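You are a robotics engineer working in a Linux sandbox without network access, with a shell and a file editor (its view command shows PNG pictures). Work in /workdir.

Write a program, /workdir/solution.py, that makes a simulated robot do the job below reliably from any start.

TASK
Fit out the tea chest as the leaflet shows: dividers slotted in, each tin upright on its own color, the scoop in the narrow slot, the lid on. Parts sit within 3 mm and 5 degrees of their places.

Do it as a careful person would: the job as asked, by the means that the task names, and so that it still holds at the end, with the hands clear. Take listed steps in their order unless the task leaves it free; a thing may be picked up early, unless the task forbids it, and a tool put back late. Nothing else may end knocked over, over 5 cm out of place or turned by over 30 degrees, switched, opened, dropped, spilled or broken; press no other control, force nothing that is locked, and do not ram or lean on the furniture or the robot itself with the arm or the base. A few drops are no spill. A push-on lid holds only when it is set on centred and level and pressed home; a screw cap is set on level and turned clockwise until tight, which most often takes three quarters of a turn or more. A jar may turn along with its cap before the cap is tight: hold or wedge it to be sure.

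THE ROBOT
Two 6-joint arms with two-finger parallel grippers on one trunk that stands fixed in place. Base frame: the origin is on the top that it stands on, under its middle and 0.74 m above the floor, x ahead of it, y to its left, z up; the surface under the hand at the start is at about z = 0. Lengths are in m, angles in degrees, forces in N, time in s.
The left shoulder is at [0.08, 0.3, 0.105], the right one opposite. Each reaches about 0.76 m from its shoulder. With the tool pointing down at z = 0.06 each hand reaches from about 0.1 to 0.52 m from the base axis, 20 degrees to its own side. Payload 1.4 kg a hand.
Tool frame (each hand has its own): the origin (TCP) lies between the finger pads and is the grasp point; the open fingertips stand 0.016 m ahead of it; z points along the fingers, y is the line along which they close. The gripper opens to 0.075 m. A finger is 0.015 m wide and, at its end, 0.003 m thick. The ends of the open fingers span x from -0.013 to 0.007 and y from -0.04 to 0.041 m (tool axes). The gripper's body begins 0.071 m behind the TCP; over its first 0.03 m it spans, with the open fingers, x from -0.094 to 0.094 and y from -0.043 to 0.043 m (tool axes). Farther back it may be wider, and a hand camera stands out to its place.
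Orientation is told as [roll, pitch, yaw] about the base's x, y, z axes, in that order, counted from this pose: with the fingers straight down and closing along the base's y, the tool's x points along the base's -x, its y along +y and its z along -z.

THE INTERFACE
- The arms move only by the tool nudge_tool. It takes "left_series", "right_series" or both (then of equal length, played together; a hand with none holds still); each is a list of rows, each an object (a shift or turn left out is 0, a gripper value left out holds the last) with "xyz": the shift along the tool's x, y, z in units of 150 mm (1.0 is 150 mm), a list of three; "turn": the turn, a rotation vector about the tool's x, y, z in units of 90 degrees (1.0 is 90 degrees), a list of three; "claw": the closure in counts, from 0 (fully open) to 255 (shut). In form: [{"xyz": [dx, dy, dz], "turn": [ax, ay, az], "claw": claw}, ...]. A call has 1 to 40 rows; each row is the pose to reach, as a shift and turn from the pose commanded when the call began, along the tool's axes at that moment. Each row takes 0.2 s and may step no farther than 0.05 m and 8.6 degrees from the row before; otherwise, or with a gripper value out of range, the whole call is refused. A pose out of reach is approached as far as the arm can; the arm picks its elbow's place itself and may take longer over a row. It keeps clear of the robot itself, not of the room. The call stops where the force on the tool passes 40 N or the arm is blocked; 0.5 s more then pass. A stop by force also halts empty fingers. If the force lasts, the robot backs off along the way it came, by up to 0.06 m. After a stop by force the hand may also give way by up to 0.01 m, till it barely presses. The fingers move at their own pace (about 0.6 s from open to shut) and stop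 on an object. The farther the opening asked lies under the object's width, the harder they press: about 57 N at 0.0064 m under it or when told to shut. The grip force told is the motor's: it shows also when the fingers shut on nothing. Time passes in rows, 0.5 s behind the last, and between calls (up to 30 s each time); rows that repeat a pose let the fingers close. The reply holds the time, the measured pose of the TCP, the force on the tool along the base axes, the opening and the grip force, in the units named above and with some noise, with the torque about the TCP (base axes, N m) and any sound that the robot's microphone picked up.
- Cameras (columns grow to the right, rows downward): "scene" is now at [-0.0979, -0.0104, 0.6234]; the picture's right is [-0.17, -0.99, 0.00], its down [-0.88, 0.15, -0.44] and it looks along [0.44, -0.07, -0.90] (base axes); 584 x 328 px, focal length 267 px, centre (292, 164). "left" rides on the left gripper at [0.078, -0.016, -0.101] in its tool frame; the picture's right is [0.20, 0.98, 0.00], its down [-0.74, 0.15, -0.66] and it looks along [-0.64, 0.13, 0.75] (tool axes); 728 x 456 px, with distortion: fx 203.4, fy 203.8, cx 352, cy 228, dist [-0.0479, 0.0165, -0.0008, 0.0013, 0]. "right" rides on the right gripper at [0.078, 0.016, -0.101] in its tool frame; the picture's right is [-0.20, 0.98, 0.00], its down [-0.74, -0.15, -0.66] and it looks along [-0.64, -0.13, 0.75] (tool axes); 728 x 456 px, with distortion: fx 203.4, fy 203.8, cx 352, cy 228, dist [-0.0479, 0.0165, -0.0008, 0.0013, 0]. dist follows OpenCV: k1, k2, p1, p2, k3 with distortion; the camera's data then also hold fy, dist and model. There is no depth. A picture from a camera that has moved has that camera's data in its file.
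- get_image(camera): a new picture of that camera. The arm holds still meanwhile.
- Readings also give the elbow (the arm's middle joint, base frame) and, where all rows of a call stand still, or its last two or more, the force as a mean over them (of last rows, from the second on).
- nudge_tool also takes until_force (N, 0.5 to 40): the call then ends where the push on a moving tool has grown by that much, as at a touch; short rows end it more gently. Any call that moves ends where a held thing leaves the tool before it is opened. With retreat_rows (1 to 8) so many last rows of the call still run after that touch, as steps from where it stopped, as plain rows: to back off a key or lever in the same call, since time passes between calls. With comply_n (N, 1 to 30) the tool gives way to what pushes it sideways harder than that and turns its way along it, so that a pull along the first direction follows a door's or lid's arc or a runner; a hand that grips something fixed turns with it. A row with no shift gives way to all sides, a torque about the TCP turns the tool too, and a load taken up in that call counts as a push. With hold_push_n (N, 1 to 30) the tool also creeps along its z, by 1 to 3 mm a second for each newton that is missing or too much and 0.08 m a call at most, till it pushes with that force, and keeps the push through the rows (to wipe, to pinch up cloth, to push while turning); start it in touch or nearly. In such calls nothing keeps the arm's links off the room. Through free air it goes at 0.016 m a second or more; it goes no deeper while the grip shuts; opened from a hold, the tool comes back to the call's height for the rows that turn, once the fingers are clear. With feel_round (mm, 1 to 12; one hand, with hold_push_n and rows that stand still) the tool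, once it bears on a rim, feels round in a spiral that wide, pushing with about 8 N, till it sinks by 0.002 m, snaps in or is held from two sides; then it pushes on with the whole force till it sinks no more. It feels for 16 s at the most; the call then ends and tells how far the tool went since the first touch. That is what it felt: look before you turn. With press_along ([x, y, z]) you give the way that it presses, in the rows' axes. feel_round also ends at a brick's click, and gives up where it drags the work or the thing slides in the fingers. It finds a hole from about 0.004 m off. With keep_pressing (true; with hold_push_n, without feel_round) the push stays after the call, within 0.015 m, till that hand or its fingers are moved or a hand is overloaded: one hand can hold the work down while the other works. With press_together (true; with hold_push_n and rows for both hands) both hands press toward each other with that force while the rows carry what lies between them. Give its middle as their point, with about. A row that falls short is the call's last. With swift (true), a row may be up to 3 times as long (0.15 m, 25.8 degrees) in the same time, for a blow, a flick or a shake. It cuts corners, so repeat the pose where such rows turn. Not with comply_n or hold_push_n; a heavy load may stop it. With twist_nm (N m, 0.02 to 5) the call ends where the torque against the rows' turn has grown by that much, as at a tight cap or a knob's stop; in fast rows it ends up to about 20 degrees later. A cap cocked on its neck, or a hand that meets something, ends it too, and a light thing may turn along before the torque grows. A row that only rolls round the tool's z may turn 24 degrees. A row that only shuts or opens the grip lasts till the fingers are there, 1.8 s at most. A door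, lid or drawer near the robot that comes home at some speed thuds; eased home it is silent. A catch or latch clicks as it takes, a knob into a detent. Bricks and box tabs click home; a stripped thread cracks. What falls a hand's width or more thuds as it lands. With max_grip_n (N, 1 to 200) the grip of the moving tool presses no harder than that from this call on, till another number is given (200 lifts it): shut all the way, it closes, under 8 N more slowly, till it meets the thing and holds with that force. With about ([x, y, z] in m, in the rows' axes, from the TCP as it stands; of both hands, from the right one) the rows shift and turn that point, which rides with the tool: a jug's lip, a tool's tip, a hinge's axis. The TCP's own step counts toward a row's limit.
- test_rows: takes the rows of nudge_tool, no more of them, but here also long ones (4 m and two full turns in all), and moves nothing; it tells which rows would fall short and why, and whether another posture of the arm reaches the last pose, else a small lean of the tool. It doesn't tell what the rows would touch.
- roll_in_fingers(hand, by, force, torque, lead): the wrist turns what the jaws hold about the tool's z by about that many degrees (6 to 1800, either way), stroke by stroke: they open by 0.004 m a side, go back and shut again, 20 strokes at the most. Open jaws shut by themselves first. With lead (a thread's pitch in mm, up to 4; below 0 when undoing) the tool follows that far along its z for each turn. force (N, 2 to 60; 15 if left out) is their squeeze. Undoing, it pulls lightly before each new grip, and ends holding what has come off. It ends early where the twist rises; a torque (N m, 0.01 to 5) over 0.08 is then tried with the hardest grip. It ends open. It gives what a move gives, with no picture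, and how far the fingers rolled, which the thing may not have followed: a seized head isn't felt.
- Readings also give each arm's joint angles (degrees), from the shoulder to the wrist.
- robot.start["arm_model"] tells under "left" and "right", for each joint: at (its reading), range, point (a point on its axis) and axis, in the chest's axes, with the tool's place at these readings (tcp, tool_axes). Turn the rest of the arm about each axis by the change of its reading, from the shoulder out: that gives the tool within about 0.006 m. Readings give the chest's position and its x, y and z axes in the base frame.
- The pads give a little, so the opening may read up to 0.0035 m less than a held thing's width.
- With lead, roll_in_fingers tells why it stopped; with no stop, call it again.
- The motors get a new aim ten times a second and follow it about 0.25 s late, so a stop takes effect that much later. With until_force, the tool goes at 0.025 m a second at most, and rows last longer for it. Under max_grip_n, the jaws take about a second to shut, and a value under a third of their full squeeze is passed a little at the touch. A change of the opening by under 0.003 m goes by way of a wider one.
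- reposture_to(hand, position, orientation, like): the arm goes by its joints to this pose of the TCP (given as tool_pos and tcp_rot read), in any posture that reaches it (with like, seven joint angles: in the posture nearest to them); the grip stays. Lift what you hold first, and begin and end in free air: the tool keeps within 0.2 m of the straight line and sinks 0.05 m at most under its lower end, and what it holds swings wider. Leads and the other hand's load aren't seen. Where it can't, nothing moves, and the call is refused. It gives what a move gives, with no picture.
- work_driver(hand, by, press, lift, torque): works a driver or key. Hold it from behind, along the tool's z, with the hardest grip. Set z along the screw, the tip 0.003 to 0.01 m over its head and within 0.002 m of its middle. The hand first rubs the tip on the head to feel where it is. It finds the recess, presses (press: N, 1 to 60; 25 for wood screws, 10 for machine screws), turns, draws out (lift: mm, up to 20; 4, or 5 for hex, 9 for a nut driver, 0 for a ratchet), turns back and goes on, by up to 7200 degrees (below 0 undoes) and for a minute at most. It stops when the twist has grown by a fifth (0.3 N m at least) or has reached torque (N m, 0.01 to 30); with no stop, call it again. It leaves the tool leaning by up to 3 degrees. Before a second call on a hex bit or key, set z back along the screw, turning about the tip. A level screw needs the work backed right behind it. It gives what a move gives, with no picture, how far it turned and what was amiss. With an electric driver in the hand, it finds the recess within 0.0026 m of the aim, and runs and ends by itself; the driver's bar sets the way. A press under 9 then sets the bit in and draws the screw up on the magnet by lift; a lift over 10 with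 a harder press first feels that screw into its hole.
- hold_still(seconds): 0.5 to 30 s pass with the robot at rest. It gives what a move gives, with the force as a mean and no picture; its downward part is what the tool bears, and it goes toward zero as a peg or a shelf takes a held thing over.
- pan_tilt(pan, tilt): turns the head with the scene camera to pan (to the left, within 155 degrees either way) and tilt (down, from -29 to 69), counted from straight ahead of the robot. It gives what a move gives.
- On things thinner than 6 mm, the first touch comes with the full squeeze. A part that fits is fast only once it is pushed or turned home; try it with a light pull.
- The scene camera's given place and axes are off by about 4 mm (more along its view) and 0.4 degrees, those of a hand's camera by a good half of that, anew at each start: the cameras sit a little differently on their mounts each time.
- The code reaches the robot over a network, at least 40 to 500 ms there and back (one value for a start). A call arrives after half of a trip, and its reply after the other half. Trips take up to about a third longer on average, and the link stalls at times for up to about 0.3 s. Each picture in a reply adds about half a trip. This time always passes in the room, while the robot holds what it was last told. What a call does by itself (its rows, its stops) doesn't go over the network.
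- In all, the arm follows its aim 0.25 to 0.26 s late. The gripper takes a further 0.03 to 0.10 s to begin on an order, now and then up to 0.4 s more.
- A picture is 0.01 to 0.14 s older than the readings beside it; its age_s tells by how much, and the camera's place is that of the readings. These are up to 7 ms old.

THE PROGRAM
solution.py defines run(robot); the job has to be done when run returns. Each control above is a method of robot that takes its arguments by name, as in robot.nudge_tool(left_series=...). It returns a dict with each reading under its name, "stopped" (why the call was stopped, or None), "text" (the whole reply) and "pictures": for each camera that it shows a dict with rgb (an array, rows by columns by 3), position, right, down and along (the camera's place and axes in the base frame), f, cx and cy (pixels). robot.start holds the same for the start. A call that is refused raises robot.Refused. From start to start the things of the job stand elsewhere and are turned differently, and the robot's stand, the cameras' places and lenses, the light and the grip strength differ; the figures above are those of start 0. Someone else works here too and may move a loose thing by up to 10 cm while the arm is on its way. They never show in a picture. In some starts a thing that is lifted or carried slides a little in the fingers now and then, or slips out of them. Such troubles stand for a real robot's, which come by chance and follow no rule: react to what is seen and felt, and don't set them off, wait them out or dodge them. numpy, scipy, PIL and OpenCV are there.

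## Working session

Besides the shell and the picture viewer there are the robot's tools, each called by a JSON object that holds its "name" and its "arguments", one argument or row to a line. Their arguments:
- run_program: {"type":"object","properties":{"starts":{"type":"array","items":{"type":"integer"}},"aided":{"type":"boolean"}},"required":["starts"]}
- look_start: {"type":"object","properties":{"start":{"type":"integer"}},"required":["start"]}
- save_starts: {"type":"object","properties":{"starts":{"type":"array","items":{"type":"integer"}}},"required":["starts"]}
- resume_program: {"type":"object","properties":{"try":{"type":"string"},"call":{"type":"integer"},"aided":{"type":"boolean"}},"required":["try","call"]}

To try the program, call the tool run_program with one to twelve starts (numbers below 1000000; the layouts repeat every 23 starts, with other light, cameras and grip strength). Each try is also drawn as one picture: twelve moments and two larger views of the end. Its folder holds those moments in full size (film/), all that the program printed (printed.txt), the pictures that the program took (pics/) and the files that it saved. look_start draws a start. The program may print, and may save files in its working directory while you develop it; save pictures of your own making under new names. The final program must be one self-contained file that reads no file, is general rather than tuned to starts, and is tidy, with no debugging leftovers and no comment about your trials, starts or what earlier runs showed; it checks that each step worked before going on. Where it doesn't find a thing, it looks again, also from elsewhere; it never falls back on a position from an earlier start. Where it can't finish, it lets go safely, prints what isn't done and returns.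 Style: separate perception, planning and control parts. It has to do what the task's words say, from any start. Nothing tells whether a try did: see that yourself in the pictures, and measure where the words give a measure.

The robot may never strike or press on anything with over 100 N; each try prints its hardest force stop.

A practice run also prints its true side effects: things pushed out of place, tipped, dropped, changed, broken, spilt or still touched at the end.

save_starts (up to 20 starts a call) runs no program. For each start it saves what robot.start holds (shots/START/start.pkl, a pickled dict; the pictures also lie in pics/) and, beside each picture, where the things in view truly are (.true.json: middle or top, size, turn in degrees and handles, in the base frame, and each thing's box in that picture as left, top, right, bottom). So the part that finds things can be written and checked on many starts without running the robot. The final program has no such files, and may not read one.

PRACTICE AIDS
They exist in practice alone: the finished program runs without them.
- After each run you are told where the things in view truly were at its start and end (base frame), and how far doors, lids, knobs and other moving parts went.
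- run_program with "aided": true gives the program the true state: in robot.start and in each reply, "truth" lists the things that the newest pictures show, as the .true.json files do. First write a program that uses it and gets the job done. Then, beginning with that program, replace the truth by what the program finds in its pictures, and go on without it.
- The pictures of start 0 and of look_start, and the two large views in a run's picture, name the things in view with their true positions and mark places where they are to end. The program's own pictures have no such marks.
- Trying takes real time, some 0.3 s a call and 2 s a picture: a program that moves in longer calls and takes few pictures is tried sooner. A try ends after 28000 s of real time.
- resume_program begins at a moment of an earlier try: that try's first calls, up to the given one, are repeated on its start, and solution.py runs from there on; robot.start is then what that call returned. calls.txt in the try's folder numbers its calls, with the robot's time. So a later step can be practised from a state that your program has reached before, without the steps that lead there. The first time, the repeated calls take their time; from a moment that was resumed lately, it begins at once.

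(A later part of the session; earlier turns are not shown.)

View /workdir/view/a.png

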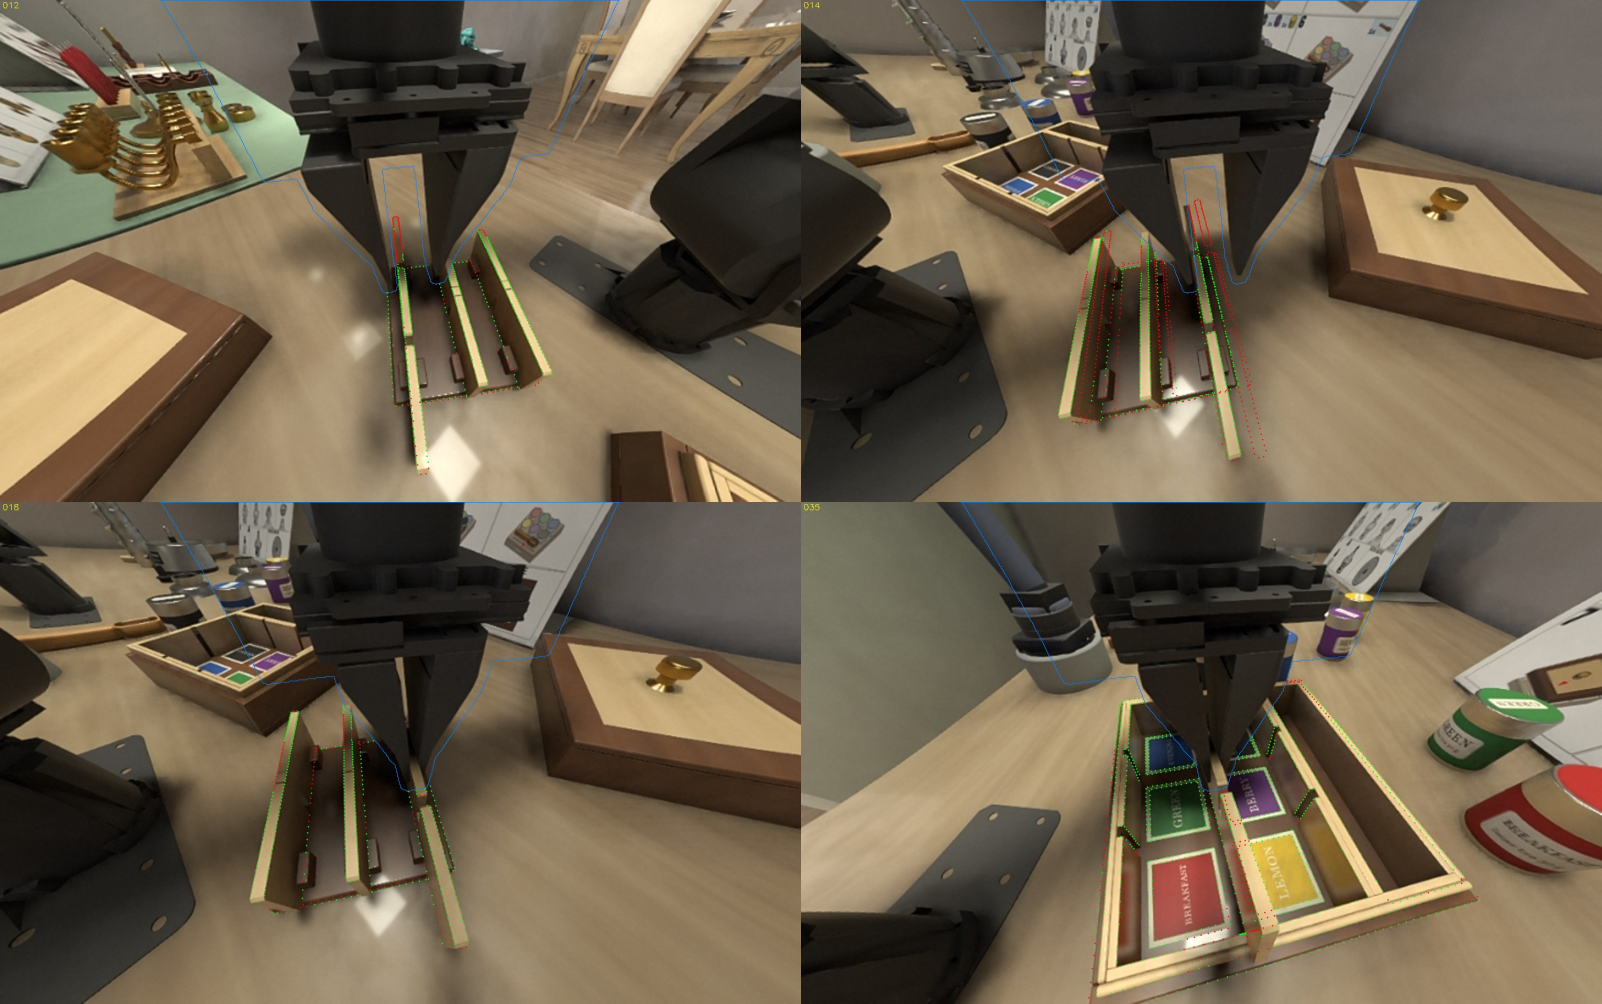

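```bash
cd /workdir && ls && wc -l src/*.py dev/*.py
```

```text
dev
pics
runs
shots
solution.py
src
start0
view
   102 src/0_head.py
   311 src/1_parts.py
   171 src/1b_things.py
   244 src/2_perception.py
   150 src/2b_eyes.py
   232 src/3_planning.py
   140 src/4_control.py
   202 src/5_job.py
    26 dev/cal.py
    26 dev/cal2.py
    67 dev/cal_chest.py
    38 dev/cal_finger.py
    33 dev/col.py
    53 dev/debug.py
    23 dev/harness.py
    43 dev/kin.py
    76 dev/lib.py
    14 dev/mont.py
    10 dev/ov.py
    34 dev/probe.py
    21 dev/t1.py
    13 dev/t2.py
    19 dev/t3.py
     7 dev/t4.py
    24 dev/t5.py
    10 dev/t6.py
    33 dev/t7.py
    34 dev/t8.py
    12 dev/t9.py
    72 dev/vis.py
  2240 total
```

```bash
cd /workdir && cat src/0_head.py src/1_parts.py
```

```text
"""Fits out the tea chest: dividers, tins, scoop and lid, in the leaflet's order.

The scene camera finds the things roughly.  Every grasp and every fit is then steered by a hand
camera, which measures the part and the chest in the same picture, so that the errors of the
arm's readings drop out.  Poses are 4 x 4 matrices in the base frame; lengths are in metres.
"""
from collections import namedtuple

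import cv2
import numpy as np
from scipy.spatial.transform import Rotation

# ======================================================================================
# Geometry
# ======================================================================================

X, Y, Z = np.eye(3)
DEG = np.pi / 180
TOOL_DOWN = np.diag([-1.0, 1.0, -1.0])


def pose(rotation=None, position=None):
    result = np.eye(4)
    if rotation is not None:
        result[:3, :3] = rotation
    if position is not None:
        result[:3, 3] = position
    return result


def turn(vector):
    """Rotation matrix of a rotation vector."""
    return Rotation.from_rotvec(vector).as_matrix()


def turn_of(frame):
    """Rotation vector of a pose."""
    return Rotation.from_matrix(frame[:3, :3]).as_rotvec()


def upright(x=0.0, y=0.0, z=0.0, yaw=0.0):
    c, s = np.cos(yaw), np.sin(yaw)
    return np.array([[c, -s, 0, x], [s, c, 0, y], [0, 0, 1, z], [0, 0, 0, 1.0]])


def yaw_of(frame):
    return np.arctan2(frame[1, 0], frame[0, 0])


def lean_of(frame):
    """Angle between a pose's z axis and the vertical."""
    return np.arccos(np.clip(frame[2, 2], -1, 1))


def inverse(frame):
    return pose(frame[:3, :3].T, -frame[:3, :3].T @ frame[:3, 3])


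def carry(frame, points):
    """Points given in a frame, expressed in that frame's parent."""
    return np.asarray(points) @ frame[:3, :3].T + frame[:3, 3]


def shifted(frame, offset):
    return pose(frame[:3, :3], frame[:3, 3] + offset)


def blend(start, end, share):
    """The pose that lies a share of the way from start to end."""
    rotation = start[:3, :3] @ turn(share * turn_of(inverse(start) @ end))
    return pose(rotation, start[:3, 3] + share * (end[:3, 3] - start[:3, 3]))


def gap_between(a, b):
    """Distance and angle between two poses."""
    return np.linalg.norm(a[:3, 3] - b[:3, 3]), np.linalg.norm(turn_of(inverse(a) @ b))


def nearest_rotation(matrix):
    u, _, v = np.linalg.svd(matrix)
    return u @ v


def grid(xs, ys, zs):
    return np.stack(np.meshgrid(xs, ys, zs, indexing="ij"), -1).reshape(-1, 3).astype(float)


def circle(radius, z, count=48):
    angles = np.arange(count) * 2 * np.pi / count
    return np.stack([radius * np.cos(angles), radius * np.sin(angles), np.full(count, z)], 1)


def box(x0, x1, y0, y1, z0, z1):
    return np.sort([[x0, y0, z0], [x1, y1, z1]], 0)


def corners(solid):
    return grid(*solid.T)


def ramp(values, low, high):
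    return np.clip((values - low) / (high - low), 0, 1)

# ======================================================================================
# What the things look like.  Each has its origin in the middle of its foot.
# ======================================================================================

FLOOR, LEDGE, RIM = 0.008, 0.039, 0.046      # heights in the chest
PITCH, CELLS_Y, SLOT_Y = 0.057, 0.022, -0.0608
TIN_RADIUS, TIN_HEIGHT = 0.0235, 0.060
DIVIDER_HEIGHT, DIVIDER_HALF = 0.038, 0.0025
REST_PITCH, REST_TOP = 0.036, 0.008
LID_TOP, KNOB_TOP, KNOB_RADIUS = 0.0415, 0.064, 0.011
HANDLE_HALF, HANDLE_TOP = 0.0065, 0.016

# The leaflet's cells, as (column, row), in the order of its steps.
CELLS = {"blue": (1, 1), "green": (0, 1), "red": (-1, 1),
         "black": (1, -1), "purple": (0, -1), "yellow": (-1, -1)}

# Mixes of red, green and blue (relative to the table) in which a thing stands out.
PALE = np.array([1, 1, 1]) / 3
TINTS = {"red": np.array([0.9, -0.5, -0.4]), "green": np.array([-0.9, 1.0, -0.1]),
         "blue": np.array([-0.6, -0.1, 0.7]), "yellow": np.array([0.4, 0.4, -0.8]),
         "purple": np.array([0.2, -1.0, 0.8]), "black": -PALE,
         "scoop": np.array([1.0, 0.1, -1.1])}


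def cell_centre(colour):
    column, row = CELLS[colour]
    return np.array([column * PITCH, CELLS_Y + row * PITCH / 2])


def line(start, end, side, tint=PALE, signed=True, spacing=0.004):
    """Samples of a straight edge: place, direction, the side on which the tint is stronger
    (if signed), tint and that flag, one row each."""
    start, end = np.array(start, float), np.array(end, float)
    length = np.linalg.norm(end - start)
    along = (end - start) / length
    count = int(length / spacing) + 1
    trim = min(0.0015, length / 3)
    steps = np.linspace(trim, length - trim, count) if count > 1 else np.array([length / 2])
    rest = np.tile(np.r_[along, side, tint, signed], (count, 1))
    return np.hstack([start + steps[:, None] * along, rest])


def rectangle(x, y, z, half_x, half_y, tint=PALE, signed=True):
    """A level outline whose inside has more of the tint."""
    return np.vstack(
        [line([x - half_x, y + s * half_y, z], [x + half_x, y + s * half_y, z], -s * Y, tint, signed)
         for s in (-1, 1)] +
        [line([x + s * half_x, y - half_y, z], [x + s * half_x, y + half_y, z], -s * X, tint, signed)
         for s in (-1, 1)])


def ring(radius, z, tint, side=None, count=48):
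    """A level circle that has more of the tint inside, or on the given side."""
    out = circle(1, 0, count)
    sides = -out if side is None else np.tile(side, (count, 1))
    return np.hstack([circle(radius, z, count), np.cross(Z, out), sides,
                      np.tile(np.r_[tint, 1], (count, 1))])


def rounded_block(x0, x1, half_y, z0, z1, corner, bevel):
    """Points on a block with round corners and softened upper and lower edges."""
    points = []
    for angle in np.linspace(0, np.pi / 2, 4):
        inset, rise = bevel * (1 - np.sin(angle)), bevel * (1 - np.cos(angle))
        for z in (z0 + rise, z1 - rise):
            rim = circle(corner - inset, z, 24)
            rim[:, 0] += np.where(rim[:, 0] > 0, x1 - corner, x0 + corner)
            rim[:, 1] += np.where(rim[:, 1] > 0, half_y - corner, corner - half_y)
            points.append(rim)
    return np.vstack(points)


class Shape:
    """A thing's look: fixed edges, rounded lumps (points, tint) whose outlines depend on the
    view, and the boxes that hide its edges."""

    def __init__(self, edges=(), lumps=(), solids=()):
        self.edges = np.vstack([np.zeros((0, 13)), *edges])
        self.lumps = list(lumps)
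        self.solids = np.array(solids).reshape(-1, 2, 3)

    def moved(self, frame):
        """The same shape set into another by a pose that turns it by quarter turns only."""
        edges = self.edges.copy()
        edges[:, :3] = carry(frame, edges[:, :3])
        edges[:, 3:6] = edges[:, 3:6] @ frame[:3, :3].T
        edges[:, 6:9] = edges[:, 6:9] @ frame[:3, :3].T
        return Shape([edges], [(carry(frame, points), tint) for points, tint in self.lumps],
                     [np.sort(carry(frame, solid), 0) for solid in self.solids])

    def __add__(self, other):
        return Shape([self.edges, other.edges], self.lumps + other.lumps,
                     [*self.solids, *other.solids])


def chest_shape(filled=()):
    """The chest; the patches of the filled cells are covered."""
    inner, back, front, groove = 0.0832, 0.0767, -0.0327, 0.003
    lip_x, lip_y, slot_x, slot_half = 0.0899, 0.0834, 0.0874, 0.0201
    top = RIM - 0.0004
    edges = [rectangle(0, 0, top, lip_x, lip_y),
             rectangle(0, 0, LEDGE, 0.095, 0.0885, -PALE),
             rectangle(0, 0, 0, 0.095, 0.0885, -PALE),
             rectangle(0, SLOT_Y, top, slot_x, slot_half, -PALE)]
    for colour in CELLS:
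        if colour not in filled:
            edges += [rectangle(*cell_centre(colour), FLOOR, 0.0222, 0.0222),
                      rectangle(*cell_centre(colour), FLOOR, 0.0195, 0.0195, -PALE)]
    walls = [(s * X, s * inner * X, Y, [front, CELLS_Y, back]) for s in (-1, 1)]
    walls += [(s * Y, y * Y, X, [-inner, -PITCH / 2, PITCH / 2, inner])
              for s, y in ((1, back), (-1, front))]
    for out, face, along, stops in walls:
        for i, (a, b) in enumerate(zip(stops, stops[1:])):
            a, b = a + groove * (i > 0), b - groove * (i < len(stops) - 2)
            edges.append(line(face + a * along + top * Z, face + b * along + top * Z, out))
        for stop in stops[1:-1]:
            for s in (-1, 1):
                mouth = face + (stop + s * groove) * along + top * Z
                edges += [line(mouth, mouth + 0.004 * out, s * along),
                          line(mouth, mouth - 0.033 * Z, s * along)]
    solids = [box(-0.095, 0.095, -0.0885, 0.0885, 0, FLOOR),
              box(-lip_x, lip_x, back, lip_y, 0, top),
              box(-lip_x, lip_x, SLOT_Y + slot_half, front, 0, top),
              box(-lip_x, lip_x, -lip_y, SLOT_Y - slot_half, 0, top)]
    for s in (-1, 1):
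        solids += [box(s * inner, s * lip_x, front, lip_y, 0, top),
                   box(s * slot_x, s * lip_x, -lip_y, lip_y, 0, top),
                   box(s * lip_x, s * 0.095, -0.0885, 0.0885, 0, LEDGE),
                   box(-0.095, 0.095, s * lip_y, s * 0.0885, 0, LEDGE)]
    return Shape(edges, solids=solids)


def divider_shape(half_length, top_notches=(), bottom_notches=()):
    half, top, notch = DIVIDER_HALF, DIVIDER_HEIGHT, 0.003

    def pieces(notches):
        stops = [-half_length] + [x + s * notch for x in notches for s in (-1, 1)] + [half_length]
        return list(zip(stops[::2], stops[1::2]))

    edges, solids = [], []
    for a, b in pieces(top_notches):
        edges += [line([a, s * half, top], [b, s * half, top], -s * Y, spacing=0.002) for s in (-1, 1)]
        edges += [line([x, -half, top], [x, half, top], s * X) for x, s in ((a, 1), (b, -1))]
        solids.append(box(a, b, -half, half, top / 2, top))
    for a, b in pieces(bottom_notches):
        edges += [line([a, s * half, 0], [b, s * half, 0], Z, signed=False) for s in (-1, 1)]
        solids.append(box(a, b, -half, half, 0, top / 2))
    solids.append(box(-half_length, half_length, -half, half, top / 2 - 0.001, top / 2 + 0.001))
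    return Shape(edges, solids=solids)


def rest_shape():
    edges = [rectangle(0, 0, z, 0.055, 0.05, -PALE) for z in (0.001, REST_TOP - 0.001)]
    return Shape(edges, solids=[box(-0.055, 0.055, -0.05, 0.05, 0, REST_TOP - 0.001)])


def tin_shape(colour):
    tint, band, body = TINTS[colour], 0.044, 0.0233
    cap = np.vstack([circle(TIN_RADIUS, band), circle(TIN_RADIUS, TIN_HEIGHT)])
    can = np.vstack([circle(body, 0.0034), circle(body, band + 0.002)])
    core = [box(-0.021, 0.021, -0.009, 0.009, 0, TIN_HEIGHT - 0.001),
            box(-0.009, 0.009, -0.021, 0.021, 0, TIN_HEIGHT - 0.001),
            box(-0.016, 0.016, -0.016, 0.016, 0, TIN_HEIGHT - 0.001)]
    return Shape([ring(0.0223, TIN_HEIGHT, tint), ring(TIN_RADIUS, band, tint, -Z)],
                 [(can, tint), (cap, None)], core)


def scoop_shape():
    tint = TINTS["scoop"]
    handle = rounded_block(-0.075, 0.034, HANDLE_HALF, 0, HANDLE_TOP, 0.004, 0.003)
    bowl = rounded_block(0.028, 0.075, 0.015, 0, 0.018, 0.01, 0.002)
    return Shape(lumps=[(handle, tint), (bowl, tint)])


def lid_shape():
    edges = [rectangle(0, 0, LID_TOP, 0.0713, 0.0648),
             rectangle(0, 0, 0.04, 0.095, 0.0885, -PALE, signed=False),
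             rectangle(0, 0, 0, 0.095, 0.0885, -PALE)]
    return Shape(edges, solids=[box(-0.095, 0.095, -0.0885, 0.0885, 0, 0.04)])


# A pattern lists likenesses, each with a weight and the spots where it is expected.


def frame_spots(half_x, half_y, z, count=9):
    xs, ys = np.linspace(-half_x, half_x, count), np.linspace(-half_y, half_y, count)
    return np.vstack([grid(xs, [-half_y, half_y], [z]), grid([-half_x, half_x], ys[1:-1], [z])])


def chest_pattern(filled=()):
    pattern = [("bright", 0.6, frame_spots(0.087, 0.081, RIM)),
               ("bright", 0.2, grid(np.linspace(-0.07, 0.07, 8), [-0.0367], [RIM])),
               ("bright", -0.6, frame_spots(0.094, 0.088, LEDGE + 0.002)),
               ("bright", -0.2, grid(np.linspace(-0.07, 0.07, 8), [SLOT_Y], [RIM]))]
    for colour in CELLS:
        spots = circle(0.016, FLOOR + TIN_HEIGHT * (colour in filled), 8)
        pattern.append((colour, 0.17, spots + np.r_[cell_centre(colour), 0]))
    return pattern


def rest_pattern(rows):
    """The rest with dividers in it, each given by its half length and its y."""
    top = REST_TOP + DIVIDER_HEIGHT
    tops = np.vstack([grid(np.arange(0.004 - half, half, 0.009), [y], [top]) for half, y in rows])
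    ends = np.vstack([grid([-half - 0.014, -half - 0.007, half + 0.007, half + 0.014], [y], [top])
                      for half, y in rows])
    return [("bright", 1.3, tops), ("bright", -1.0, np.vstack([tops + 0.008 * Y, tops - 0.008 * Y])),
            ("bright", -0.3, ends), ("maple", 0.2, tops),
            ("walnut", 0.3, grid(np.linspace(-0.048, 0.048, 6), [-0.046, -0.018, 0.018, 0.046], [REST_TOP]))]


def tin_pattern(colour):
    """A tin's top: a white label between two segments of its colour."""
    label = grid(np.linspace(-0.013, 0.013, 5), [-0.002, 0.002], [TIN_HEIGHT])
    segments = np.vstack([grid([-0.009, 0, 0.009], [-0.014, 0.014], [TIN_HEIGHT]),
                          grid([0], [-0.018, 0.018], [TIN_HEIGHT])])
    contrast = {"black": 0.7, "yellow": 0.1}.get(colour, 0.3)
    return [("bright", contrast, label), ("bright", -contrast, segments), (colour, 1.1 - contrast, segments),
            (colour, -0.3, label), (colour, -0.4, circle(0.03, TIN_HEIGHT, 12))]


def scoop_pattern():
    handle, bowl = np.arange(-0.07, 0.025, 0.008), np.arange(0.04, 0.07, 0.007)
    flanks = grid(handle, [-0.015, 0.015], [0.008])
    around = np.vstack([grid(bowl, [-0.025, 0.025], [0.008]), grid([-0.085, 0.085], [-0.004, 0, 0.004], [0.008])])
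    return [("warm", 1.0, grid(handle, [-0.002, 0.002], [0.012])), ("warm", -1.0, flanks),
            ("warm", 0.6, grid(bowl, [-0.011, 0, 0.011], [0.012])), ("warm", -0.6, around)]


def lid_pattern():
    inlay, border = frame_spots(0.066, 0.0595, LID_TOP), frame_spots(0.077, 0.0705, LID_TOP)
    return [("bright", 0.6, inlay), ("bright", -0.6, border), ("maple", 0.2, inlay), ("walnut", 0.3, border),
            ("walnut", 0.2, frame_spots(0.089, 0.0825, 0.04))]


def leaflet_pattern():
    def on_sheet(ys, zs):
        spots = grid([0], ys, zs)
        return spots + 0.5 * spots[:, 2:] * X

    across, up = np.linspace(-0.18, 0.18, 12), np.linspace(0.02, 0.16, 6)
    return [("white", 0.4, on_sheet(across, [0.012])), ("white", -0.4, grid([-0.012], across, [0])),
            ("white", 0.6, on_sheet([-0.2, -0.19, 0.19, 0.2], up)),
            ("white", -0.6, on_sheet([-0.232, -0.222, 0.222, 0.232], up))]


# A finger's section at several depths along the tool: (z, thickness, least x, greatest x).
FINGER = [(0.016, 0.003, -0.008, 0.007), (-0.010, 0.0058, -0.027, 0.008),
          (-0.050, 0.023, -0.062, 0.009), (-0.072, 0.025, -0.094, 0.009)]
HAND_BODY = box(-0.094, 0.012, -0.047, 0.047, -0.105, -0.065)
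HAND_MOTOR = box(-0.078, -0.010, -0.034, 0.034, -0.20, -0.105)
HAND_CAMERA = box(0.062, 0.100, -0.036, 0.036, -0.125, -0.088)


def finger_pieces(opening):
    """The corner points of the convex pieces of both fingers, in the tool frame."""
    pieces = []
    for side in (-1, 1):
        sections = [grid([x0, x1], [side * opening / 2, side * (opening / 2 + thick)], [z])
                    for z, thick, x0, x1 in FINGER]
        pieces += [np.vstack(pair) for pair in zip(sections, sections[1:])]
    return pieces


def finger_shape(side):
    """The outline of the open fingers as the camera of that hand sees it."""
    lines = [([-0.0432, 0.0376, -0.046], [-0.0076, 0.0376, 0.016], Y),
             ([-0.0424, -0.0374, -0.0362], [-0.0069, -0.0374, 0.012], -Y),
             ([-0.002, 0.0277, -0.0706], [-0.002, 0.0013, -0.0706], -Z)]
    for s in (-1, 1):
        lines += [([0.007, s * 0.0424, -0.009], [0.007, s * 0.0604, -0.053], -s * Y),
                  ([0.007, s * 0.04, 0.0098], [0.007, s * 0.04285, -0.006], -s * Y)]
    mirror = np.array([1, -side, 1])
    return Shape([line(mirror * a, mirror * b, mirror * dark, -PALE, spacing=0.002) for a, b, dark in lines])


def finger_points(opening):
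    depths = [0.016, 0.012, 0.008, 0.004, 0, -0.005, -0.01, -0.016, -0.023, -0.031, -0.04, -0.05, -0.06]
    table = np.array(FINGER[::-1])
    points = []
    for z in depths:
        thick, x0, x1 = (np.interp(z, table[:, 0], column) for column in table.T[1:])
        ys = np.outer([-1, 1], [opening / 2, opening / 2 + thick]).ravel()
        points.append(grid(np.linspace(x0, x1, 4), ys, [z]))
    return np.vstack(points)


def hull_points(solid, spacing):
    """Points on the faces of a box."""
    points = grid(*[np.linspace(a, b, int(np.ceil((b - a) / spacing)) + 1) for a, b in solid.T])
    return points[np.isclose(points[:, None], solid).any((1, 2))]


HAND_POINTS = np.vstack([hull_points(solid, 0.04) for solid in (HAND_BODY, HAND_MOTOR, HAND_CAMERA)])
ARM_RADIUS = 0.035


def block(solid, rounding=0.0):
    """A box with rounded upright edges, as middle, half sizes and that radius."""
    return np.r_[solid.mean(0), np.ptp(solid, axis=0) / 2, rounding]


def post(radius, z0, z1):
    return block(box(-radius, radius, -radius, radius, z0, z1), radius)


TRUNK = [(upright(), np.array([post(0.025, 0, 0.7), post(0.045, 0, 0.05)]))] + [
    (upright(0.06, y), np.array([post(0.042, 0, 0.14), block(box(-0.036, 0.036, -0.1, 0.1, -0.01, 0.004))]))
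    for y in (-0.3, 0.3)]
CLUTTER = [(upright(), np.array([block(box(-1, 1, -1.5, 1.5, -0.1, 0.033))]))]
```

```bash
cd /workdir && cat src/1b_things.py src/2_perception.py
```

```text
# ======================================================================================
# The things of the job
# ======================================================================================


class Thing:
    """Something on the table.  What stands in it (parts with their seats) moves along with it.

    A search for its pattern tries the given yaws, and is sure of it from the given score on.
    """

    yaws, sure, level_errors = np.radians(range(0, 360, 4)), 0.85, (0.0005, 0.3 * DEG)
    turns, lookalikes, enough = (0,), (0,), 0.5
    name = shape = pattern = blocks = None

    def __init__(self):
        self.pose = None
        self.contents = {}

    def move_to(self, frame):
        self.pose = frame
        for part, seat in self.contents.items():
            part.pose = None if frame is None else frame @ seat

    def alike(self, frame):
        """Of the poses that look like the given one, the one turned most like the thing's."""
        return max((frame @ upright(yaw=yaw) for yaw in self.turns), key=lambda f: f[:3, 0] @ self.pose[:3, 0])

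    def bodies(self, frame):
        """Points on each of the thing's blocks."""
        return [carry(frame, row[:3] + (np.vstack([circle(row[6], z, 12) for z in (-row[5], 0, row[5])]) if row[6]
                                        else hull_points(np.array([-row[3:6], row[3:6]]), 0.02)))
                for row in self.blocks]

    def outline(self, frame):
        return np.vstack(self.bodies(frame))


class Chest(Thing):
    name = "chest"
    blocks = np.array([block(solid) for solid in chest_shape().solids])

    @property
    def filled(self):
        return [part.colour for part in self.contents if isinstance(part, Tin)]

    @property
    def shape(self):
        return sum((part.shape.moved(seat) for part, seat in self.contents.items() if isinstance(part, Divider)),
                   chest_shape(self.filled))

    @property
    def pattern(self):
        return chest_pattern(self.filled)


class Rest(Thing):
    name, yaws, level_errors = "divider rest", np.radians(range(0, 360, 2)), (0.001, 0.5 * DEG)
    blocks = np.array([block(box(-0.055, 0.055, -0.05, 0.05, 0, 0.02))])

    @property
    def shape(self):
        return sum((part.shape.moved(seat) for part, seat in self.contents.items()), rest_shape())

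    @property
    def pattern(self):
        return rest_pattern([(part.half_length, seat[1, 3]) for part, seat in self.contents.items()])


class Leaflet(Thing):
    name, yaws, pattern = "leaflet", np.radians(range(-12, 13, 3)), leaflet_pattern()
    blocks = np.array([block(box(0.5 * z, 0.19, -0.21, 0.21, z, z + 0.03)) for z in np.arange(0, 0.26, 0.03)])


class Part(Thing):
    """A thing that goes into the chest, where it sinks by its depth into its seat.

    It looks the same after each of its turns.  The fingers come to it with the given opening and
    find it that wide.  Play is how well it must be lined up to go in; give is how far it may lie
    from where the fingers took it (shifts and turns in the tool's axes).
    """

    turns, depth = (0, np.pi), RIM - FLOOR
    give = np.array([0.004, 0.00005, 0.004, 0.05 * DEG, 5 * DEG, 0.05 * DEG])
    seat = width = opening = play = None

    def set_grips(self, x, z, yaws, tilts):
        """Tool poses with their costs.  The middle of the fingers' last 16 mm is at (x, 0, z);
        the hand's camera is toward the yaw, and the fingers point that way by the tilt."""
        self.grips = np.array([upright(x, 0, z, yaw * DEG) @ pose(turn(tilt * DEG * Y) @ np.diag([1.0, -1, -1]))
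                               @ pose(position=-0.008 * Z) for yaw in yaws for tilt in tilts])
        self.grip_costs = [(tilt / (24 if tilt > 0 else 16)) ** 2 for _ in yaws for tilt in tilts]


class Divider(Part):
    width, opening, play = 2 * DIVIDER_HALF, 0.028, 0.0004

    def __init__(self, name, half_length, grip_x, seat, **notches):
        super().__init__()
        self.name, self.half_length, self.seat = name, half_length, seat
        self.shape = divider_shape(half_length, **notches)
        self.blocks = np.array([block(box(-half_length, half_length, -DIVIDER_HALF, DIVIDER_HALF,
                                          0, DIVIDER_HEIGHT))])
        self.set_grips(grip_x, DIVIDER_HEIGHT - 0.009, [0], range(-24, 37, 6))


class Tin(Part):
    width, opening, play = 2 * TIN_RADIUS, 0.068, 0.0012
    turns, yaws, level_errors = np.radians(range(0, 360, 15)), np.radians(range(0, 180, 15)), (0.0015, 1.5 * DEG)
    blocks = np.array([post(TIN_RADIUS, 0, TIN_HEIGHT)])

    def __init__(self, colour):
        super().__init__()
        self.name, self.colour, self.seat = colour + " tin", colour, upright(*cell_centre(colour), FLOOR)
        self.shape, self.pattern = tin_shape(colour), tin_pattern(colour)
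        self.set_grips(0, TIN_HEIGHT - 0.009, [0], range(-12, 49, 6))


class Scoop(Part):
    name, shape, pattern, sure = "scoop", scoop_shape(), scoop_pattern(), 0.85
    width, opening, play = 2 * HANDLE_HALF, 0.036, 0.0012
    turns, seat, level_errors = (0,), upright(0, SLOT_Y, FLOOR), (0.002, 3 * DEG)
    blocks = np.array([block(box(-0.075, 0.03, -HANDLE_HALF, HANDLE_HALF, 0, HANDLE_TOP)),
                       block(box(0.028, 0.075, -0.015, 0.015, 0, 0.018))])

    def __init__(self):
        super().__init__()
        self.set_grips(0, 0.011, [0, 180], range(-12, 31, 6))


class Lid(Part):
    name, shape, pattern, sure = "lid", lid_shape(), lid_pattern(), 0.95
    width, opening, play = 2 * KNOB_RADIUS, 0.05, 0.0006
    yaws, seat, depth = np.radians(range(0, 180, 4)), upright(0, 0, LEDGE), FLOOR + TIN_HEIGHT - LEDGE
    lookalikes = (0, np.pi / 2)
    give = np.array([0.003, 0.001, 0.003, 2 * DEG, 3 * DEG, 3 * DEG])
    blocks = np.array([block(box(-0.095, 0.095, -0.0885, 0.0885, 0, LID_TOP)), post(KNOB_RADIUS, LID_TOP, KNOB_TOP)])

    def __init__(self):
        super().__init__()
        self.set_grips(0, KNOB_TOP - 0.009, range(0, 180, 30), range(-8, 33, 8))


class Workplace:
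    """All things, as far as their places are known."""

    def __init__(self):
        self.chest, self.rest, self.leaflets = Chest(), Rest(), []
        self.dividers = [Divider("long divider", 0.086, 0, upright(0, CELLS_Y, FLOOR),
                                 top_notches=(-PITCH / 2, PITCH / 2))]
        self.dividers += [Divider(f"{order} short divider", 0.0575, -0.024,
                                  upright(s * PITCH / 2, CELLS_Y, FLOOR, np.pi / 2), bottom_notches=(0,))
                          for order, s in (("first", -1), ("second", 1))]
        self.rest.contents = {part: upright(0, (1 - i) * REST_PITCH, REST_TOP)
                              for i, part in enumerate(self.dividers)}
        self.tins = [Tin(colour) for colour in CELLS]
        self.scoop, self.lid = Scoop(), Lid()
        self.parts = self.dividers + self.tins + [self.scoop, self.lid]

    def others(self, skip=None):
        """The things whose places are known."""
        return [thing for thing in (self.chest, self.rest, *self.leaflets, *self.parts)
                if thing is not skip and thing.pose is not None]

    def obstacles(self, skip=None):
        return [(thing.pose, thing.blocks) for thing in self.others(skip)]

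    def holder(self, part):
        """The chest or the rest that a part stands in, else the part itself."""
        return next((thing for thing in (self.chest, self.rest) if part in thing.contents), part)

# ======================================================================================
# Perception
# ======================================================================================

Fit = namedtuple("Fit", "pose support points")


class View:
    """A picture with its camera.  Its colours are counted relative to the table's."""

    TABLE = grid(np.arange(0.0, 0.52, 0.008), np.arange(-0.6, 0.6, 0.008), [0.0])

    def __init__(self, picture):
        axes = np.array([picture["right"], picture["down"], picture["along"]], float).T
        self.pose = pose(nearest_rotation(axes), picture["position"])
        self.focal = np.array([picture["f"], picture.get("fy", picture["f"])], float)
        self.centre = np.array([picture["cx"], picture["cy"]], float)
        self.distortion = picture.get("dist", [0.0] * 5)
        self.rgb = cv2.GaussianBlur(np.asarray(picture["rgb"], np.float32), (0, 0), 0.6)
        self.size = np.array(self.rgb.shape[1::-1])
        self.blocked = np.zeros(self.rgb.shape[:2], np.uint8)
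        self._relative = None
        self._maps = {}

    def rays(self, points):
        """Undistorted picture coordinates of points, and their depths."""
        local = carry(inverse(self.pose), points)
        return local[..., :2] / np.maximum(local[..., 2:], 1e-3), local[..., 2]

    def pixels(self, points):
        flat = np.clip(self.rays(points)[0], -4, 4)
        x, y = flat[..., 0], flat[..., 1]
        k1, k2, p1, p2, k3 = self.distortion
        r2 = x * x + y * y
        gain = 1 + r2 * (k1 + r2 * (k2 + r2 * k3))
        bent = np.stack([x * gain + 2 * p1 * x * y + p2 * (r2 + 2 * x * x),
                         y * gain + p1 * (r2 + 2 * y * y) + 2 * p2 * x * y], -1)
        return bent * self.focal + self.centre

    def shows(self, points, blocked=None):
        """Which points lie in the picture and aren't behind something that was marked."""
        pixels = np.rint(self.pixels(points)).astype(int)
        inside = ((pixels >= 3) & (pixels < self.size - 3)).all(-1) & (self.rays(points)[1] > 0.02)
        pixels = np.clip(pixels, 0, self.size - 1)
        blocked = self.blocked if blocked is None else blocked
        return inside & (blocked[pixels[..., 1], pixels[..., 0]] == 0)

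    def covered(self, bodies, margin=2):
        """The blocked pixels, together with those near the outlines of convex bodies."""
        blocked = self.blocked.copy()
        for points in bodies:
            points = points[self.rays(points)[1] > 0.005]
            if len(points) < 3:
                continue
            hull = points[cv2.convexHull(self.rays(points)[0].astype(np.float32), returnPoints=False)[:, 0]]
            shares = np.linspace(0, 1, 6, endpoint=False)[:, None]
            rim = hull[:, None] + shares * (np.roll(hull, -1, 0) - hull)[:, None]
            outline = np.clip(self.pixels(rim.reshape(-1, 3)), -4000, 4000).round().astype(np.int32)
            cv2.fillPoly(blocked, [outline], 1)
            cv2.polylines(blocked, [outline], True, 1, 2 * margin + 1)
        return blocked

    def block_hand(self, tool, opening, margin=4):
        pieces = finger_pieces(opening) + [corners(HAND_BODY), corners(HAND_MOTOR)]
        self.blocked = self.covered([carry(tool, piece) for piece in pieces], margin)

    @property
    def relative(self):
        if self._relative is None:
            spots = np.rint(self.pixels(self.TABLE[self.shows(self.TABLE)])).astype(int)
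            colours = self.rgb[spots[:, 1], spots[:, 0]] if len(spots) > 50 else self.rgb.reshape(-1, 3)
            self._relative = (self.rgb + 8) / (np.median(colours, 0).astype(np.float32) + 8)
        return self._relative

    def likeness(self, name):
        """A picture of how much each pixel looks like a colour or a material."""
        if not self._maps:
            logs = np.log(self.relative)
            a, b, light = logs[..., 0] - logs[..., 1], logs[..., 2] - logs[..., 1], logs.mean(2)
            neutral = ramp(a, 0.06, -0.01) * ramp(a, -0.32, -0.22) * ramp(b, -0.02, 0.06) * ramp(b, 0.42, 0.3)
            self._maps = {
                "red": ramp(a, 0.25, 0.5) * ramp(b, 0.45, 0.3),
                "green": ramp(a, -0.2, -0.4) * ramp(b, 0.12, -0.02),
                "blue": ramp(b - a, 0.45, 0.75) * ramp(a, 0.0, -0.15) * ramp(b, 0.1, 0.25),
                "yellow": ramp(b, -0.3, -0.55) * ramp(a, 0.25, 0.15) * ramp(a, -0.25, -0.15),
                "purple": ramp(b, 0.28, 0.5) * ramp(a, -0.02, 0.1),
                "black": neutral * ramp(light, -0.2, -0.45),
                "bright": ramp(light, -0.6, 0.4),
                "white": neutral * ramp(light, -0.2, 0.1),
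                "warm": ramp(a - b, -0.15, 0.45) * ramp(a, 0.45, 0.3) * ramp(a, -0.3, -0.15),
                "walnut": ramp(a, 0.03, 0.12) * ramp(light, -0.15, -0.4) * ramp(a, 0.55, 0.4),
                "maple": ramp(light, -0.1, 0.25) * ramp(b, 0.05, -0.03) * ramp(b, -0.35, -0.25)
                * ramp(a, 0.14, 0.08) * ramp(a, -0.14, -0.08),
                "table": ramp(np.hypot(a, b), 0.16, 0.08) * ramp(light, -0.6, -0.35),
            }
        return self._maps[name]


def hidden_by(solids, points, eye, slack=0.0004):
    """Which points are hidden from the eye by boxes."""
    if not len(solids) or not len(points):
        return np.zeros(len(points), bool)
    way = eye - points
    way = np.where(np.abs(way) < 1e-9, 1e-9, way)[:, None]
    a = (solids[:, 0] + slack - points[:, None]) / way
    b = (solids[:, 1] - slack - points[:, None]) / way
    enter, leave = np.minimum(a, b).max(2), np.maximum(a, b).min(2)
    return ((leave > np.maximum(enter, 0)) & (enter < 1)).any(1)


def lump_outlines(view, shape, frame, spacing=0.003):
    """Edge samples along the outer outline of a shape's lumps, in the shape's frame."""
    hulls = []
    for points, _ in shape.lumps:
        flat = view.rays(carry(frame, points))[0].astype(np.float32)
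        order = cv2.convexHull(flat, returnPoints=False)[:, 0]
        hulls.append((points[order], flat[order]))
    found = [np.zeros((0, 13))]
    for i, (points, tint) in enumerate(shape.lumps):
        if tint is None:
            continue
        rim = np.vstack([hulls[i][0], hulls[i][0][:1]])
        lengths = np.linalg.norm(np.diff(rim, axis=0), axis=1)
        ends = np.cumsum(lengths)
        marks = np.arange(spacing / 2, ends[-1], spacing)
        piece = np.searchsorted(ends, marks)
        along = (rim[piece + 1] - rim[piece]) / lengths[piece, None]
        places = rim[piece + 1] - (ends[piece] - marks)[:, None] * along
        keep = np.ones(len(places), bool)
        flat = view.rays(carry(frame, places))[0]
        for other, (_, outline) in enumerate(hulls):
            if other != i:
                keep &= [cv2.pointPolygonTest(outline, (float(x), float(y)), True) < -0.008 for x, y in flat]
        found.append(np.hstack([places, along, points.mean(0) - places,
                                np.tile(np.r_[tint, 1], (len(places), 1))])[keep])
    return np.vstack(found)


def match_edges(view, edges, frame, radius):
    """Looks across each edge sample for the edge in the picture.  Gives the pixel found, the
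    edge's normal there and its contrast."""
    places = carry(frame, edges[:, :3])
    here = view.pixels(places)
    tangent = view.pixels(places + 1e-4 * edges[:, 3:6] @ frame[:3, :3].T) - here
    length = np.linalg.norm(tangent, axis=1, keepdims=True)
    tangent /= length + 1e-12
    normal = tangent[:, ::-1] * [-1, 1]
    side = view.pixels(places + 1e-4 * edges[:, 6:9] @ frame[:3, :3].T) - here
    normal *= np.where((side * normal).sum(1) < 0, -1, 1)[:, None]

    steps = np.arange(-radius - 1, radius + 1.01, 0.5)
    profile = 0
    for offset in (-1, 0, 1):
        spots = ((here + offset * tangent)[:, None] + steps[:, None] * normal[:, None]).astype(np.float32)
        profile = profile + cv2.remap(view.relative, spots, None, cv2.INTER_CUBIC) / 3
    profile = np.einsum("nsc,nc->ns", profile, edges[:, 9:12])
    slope, steps = profile[:, 2:] - profile[:, :-2], steps[1:-1]
    slope = np.where(edges[:, 12:] > 0, slope, np.abs(slope))
    peak = (slope[:, 1:-1] >= slope[:, :-2]) & (slope[:, 1:-1] > slope[:, 2:])
    merit = np.sqrt(np.maximum(slope[:, 1:-1], 0)) * np.exp(-0.5 * (steps[1:-1] / radius) ** 2)
    best, rows = np.argmax(merit * peak, 1) + 1, np.arange(len(edges))
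    a, b, c = slope[rows, best - 1], slope[rows, best], slope[rows, best + 1]
    offsets = steps[best] + 0.25 * np.clip((a - c) / np.minimum(a - 2 * b + c, -1e-9), -1, 1)
    return here + offsets[:, None] * normal, normal, b * peak[rows, best - 1]


def fit_shape(view, shape, guess, spread, radii=(6, 4, 2.5, 1.5, 1.5), pivot=None, start=None,
              blocked=None, walls=None):
    """Moves a shape till its edges lie on those in the picture.

    spread holds how far it may be from the guess (three shifts, three turns, in the axes of the
    pivot); start is the first such offset to try; walls, a pose with boxes, may hide edges.
    The support of the result is the share of the visible edges that were found in place.
    """
    pivot = guess if pivot is None else pivot
    stiffness = np.diag(1 / np.square(spread))
    offset = np.zeros(6) if start is None else np.array(start, float)
    link, eye = inverse(pivot) @ guess, view.pose[:3, 3]

    def placed():
        return pivot @ pose(turn(offset[3:]), offset[:3]) @ link

    for radius in radii:
        frame = placed()
        edges = shape.edges[~hidden_by(shape.solids, shape.edges[:, :3], carry(inverse(frame), eye))]
        edges = np.vstack([edges, lump_outlines(view, shape, frame)])
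        places = carry(frame, edges[:, :3])
        seen = view.shows(places, blocked)
        if walls is not None:
            back = inverse(walls[0])
            seen &= ~hidden_by(walls[1], carry(back, places), carry(back, eye))
        if seen.sum() < 12:
            return Fit(guess, 0.0, 0)
        edges, places = edges[seen], places[seen]
        found, normal, contrast = match_edges(view, edges, frame, radius)
        trust = ramp(contrast, 0.015, 0.1)
        here = view.pixels(places)
        pull = np.stack([((view.pixels(places + 1e-5 * axis) - here) * normal).sum(1) / 1e-5
                         for axis in pivot[:3, :3].T], 1)
        arms = carry(inverse(pivot), places) - offset[:3]
        jacobian = np.hstack([pull, np.cross(arms, pull)])
        misfit = ((here - found) * normal).sum(1)
        for scale in (0.8, 0.5, 0.35, 0.35):
            weight = trust / (1 + (misfit / (scale * radius)) ** 2) ** 2 / (0.3 * radius) ** 2
            change = -np.linalg.solve(jacobian.T @ (jacobian * weight[:, None]) + stiffness,
                                      jacobian.T @ (weight * misfit) + stiffness @ offset)
            offset += change
            misfit += jacobian @ change
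    agreeing = int(((np.abs(misfit) < 0.7) & (contrast > 0.03)).sum())
    return Fit(placed(), agreeing / len(edges), agreeing)


def scan(view, pattern, area, step, yaws, count=3, blocked=None, taken=()):
    """Slides a pattern over an area of the table (least and greatest x and y).  A pattern lists
    likenesses, each with a weight and the spots where it's expected.  Gives the best scores
    with their poses, away from the places that are taken by obstacles."""
    pad = int(max(np.hypot(*points.T[:2]).max() for _, _, points in pattern) / step) + 2
    xs, ys = (np.arange(low - pad * step, high + (pad + 0.5) * step, step) for low, high in area)
    sights, layers = {}, []
    for name, weight, points in pattern:
        levels = np.round(points[:, 2] / 0.002) * 0.002
        for z in np.unique(levels):
            if z not in sights:
                plane = grid(xs, ys, [z]).reshape(len(xs), len(ys), 3)
                sights[z] = view.pixels(plane).astype(np.float32), view.shows(plane, blocked)
            layer = np.where(sights[z][1], cv2.remap(view.likeness(name), sights[z][0], None, cv2.INTER_LINEAR),
                             np.float32(0.3))
            layers.append((layer * np.float32(weight / len(points)), points[levels == z]))
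    rows, columns = len(xs) - 2 * pad, len(ys) - 2 * pad
    scores = np.zeros((len(yaws), rows, columns), np.float32)
    for score, yaw in zip(scores, yaws):
        for layer, points in layers:
            for i, j in np.rint(carry(upright(yaw=yaw), points)[:, :2] / step).astype(int) + pad:
                score += layer[i:i + rows, j:j + columns]
    room = distance_to(taken, grid(xs[pad:-pad], ys[pad:-pad], [0.004])).reshape(rows, columns)
    scores[:, room < 0.012] = -np.inf
    peaks, near = [], int(0.012 / step) + 1
    for _ in range(count):
        k, i, j = np.unravel_index(scores.argmax(), scores.shape)
        peaks.append((float(scores[k, i, j]), upright(xs[i + pad], ys[j + pad], 0, yaws[k])))
        alike = np.cos(np.asarray(yaws) - yaws[k]) > np.cos(25 * DEG)
        scores[alike, max(i - near, 0):i + near, max(j - near, 0):j + near] = -np.inf
    return peaks
```

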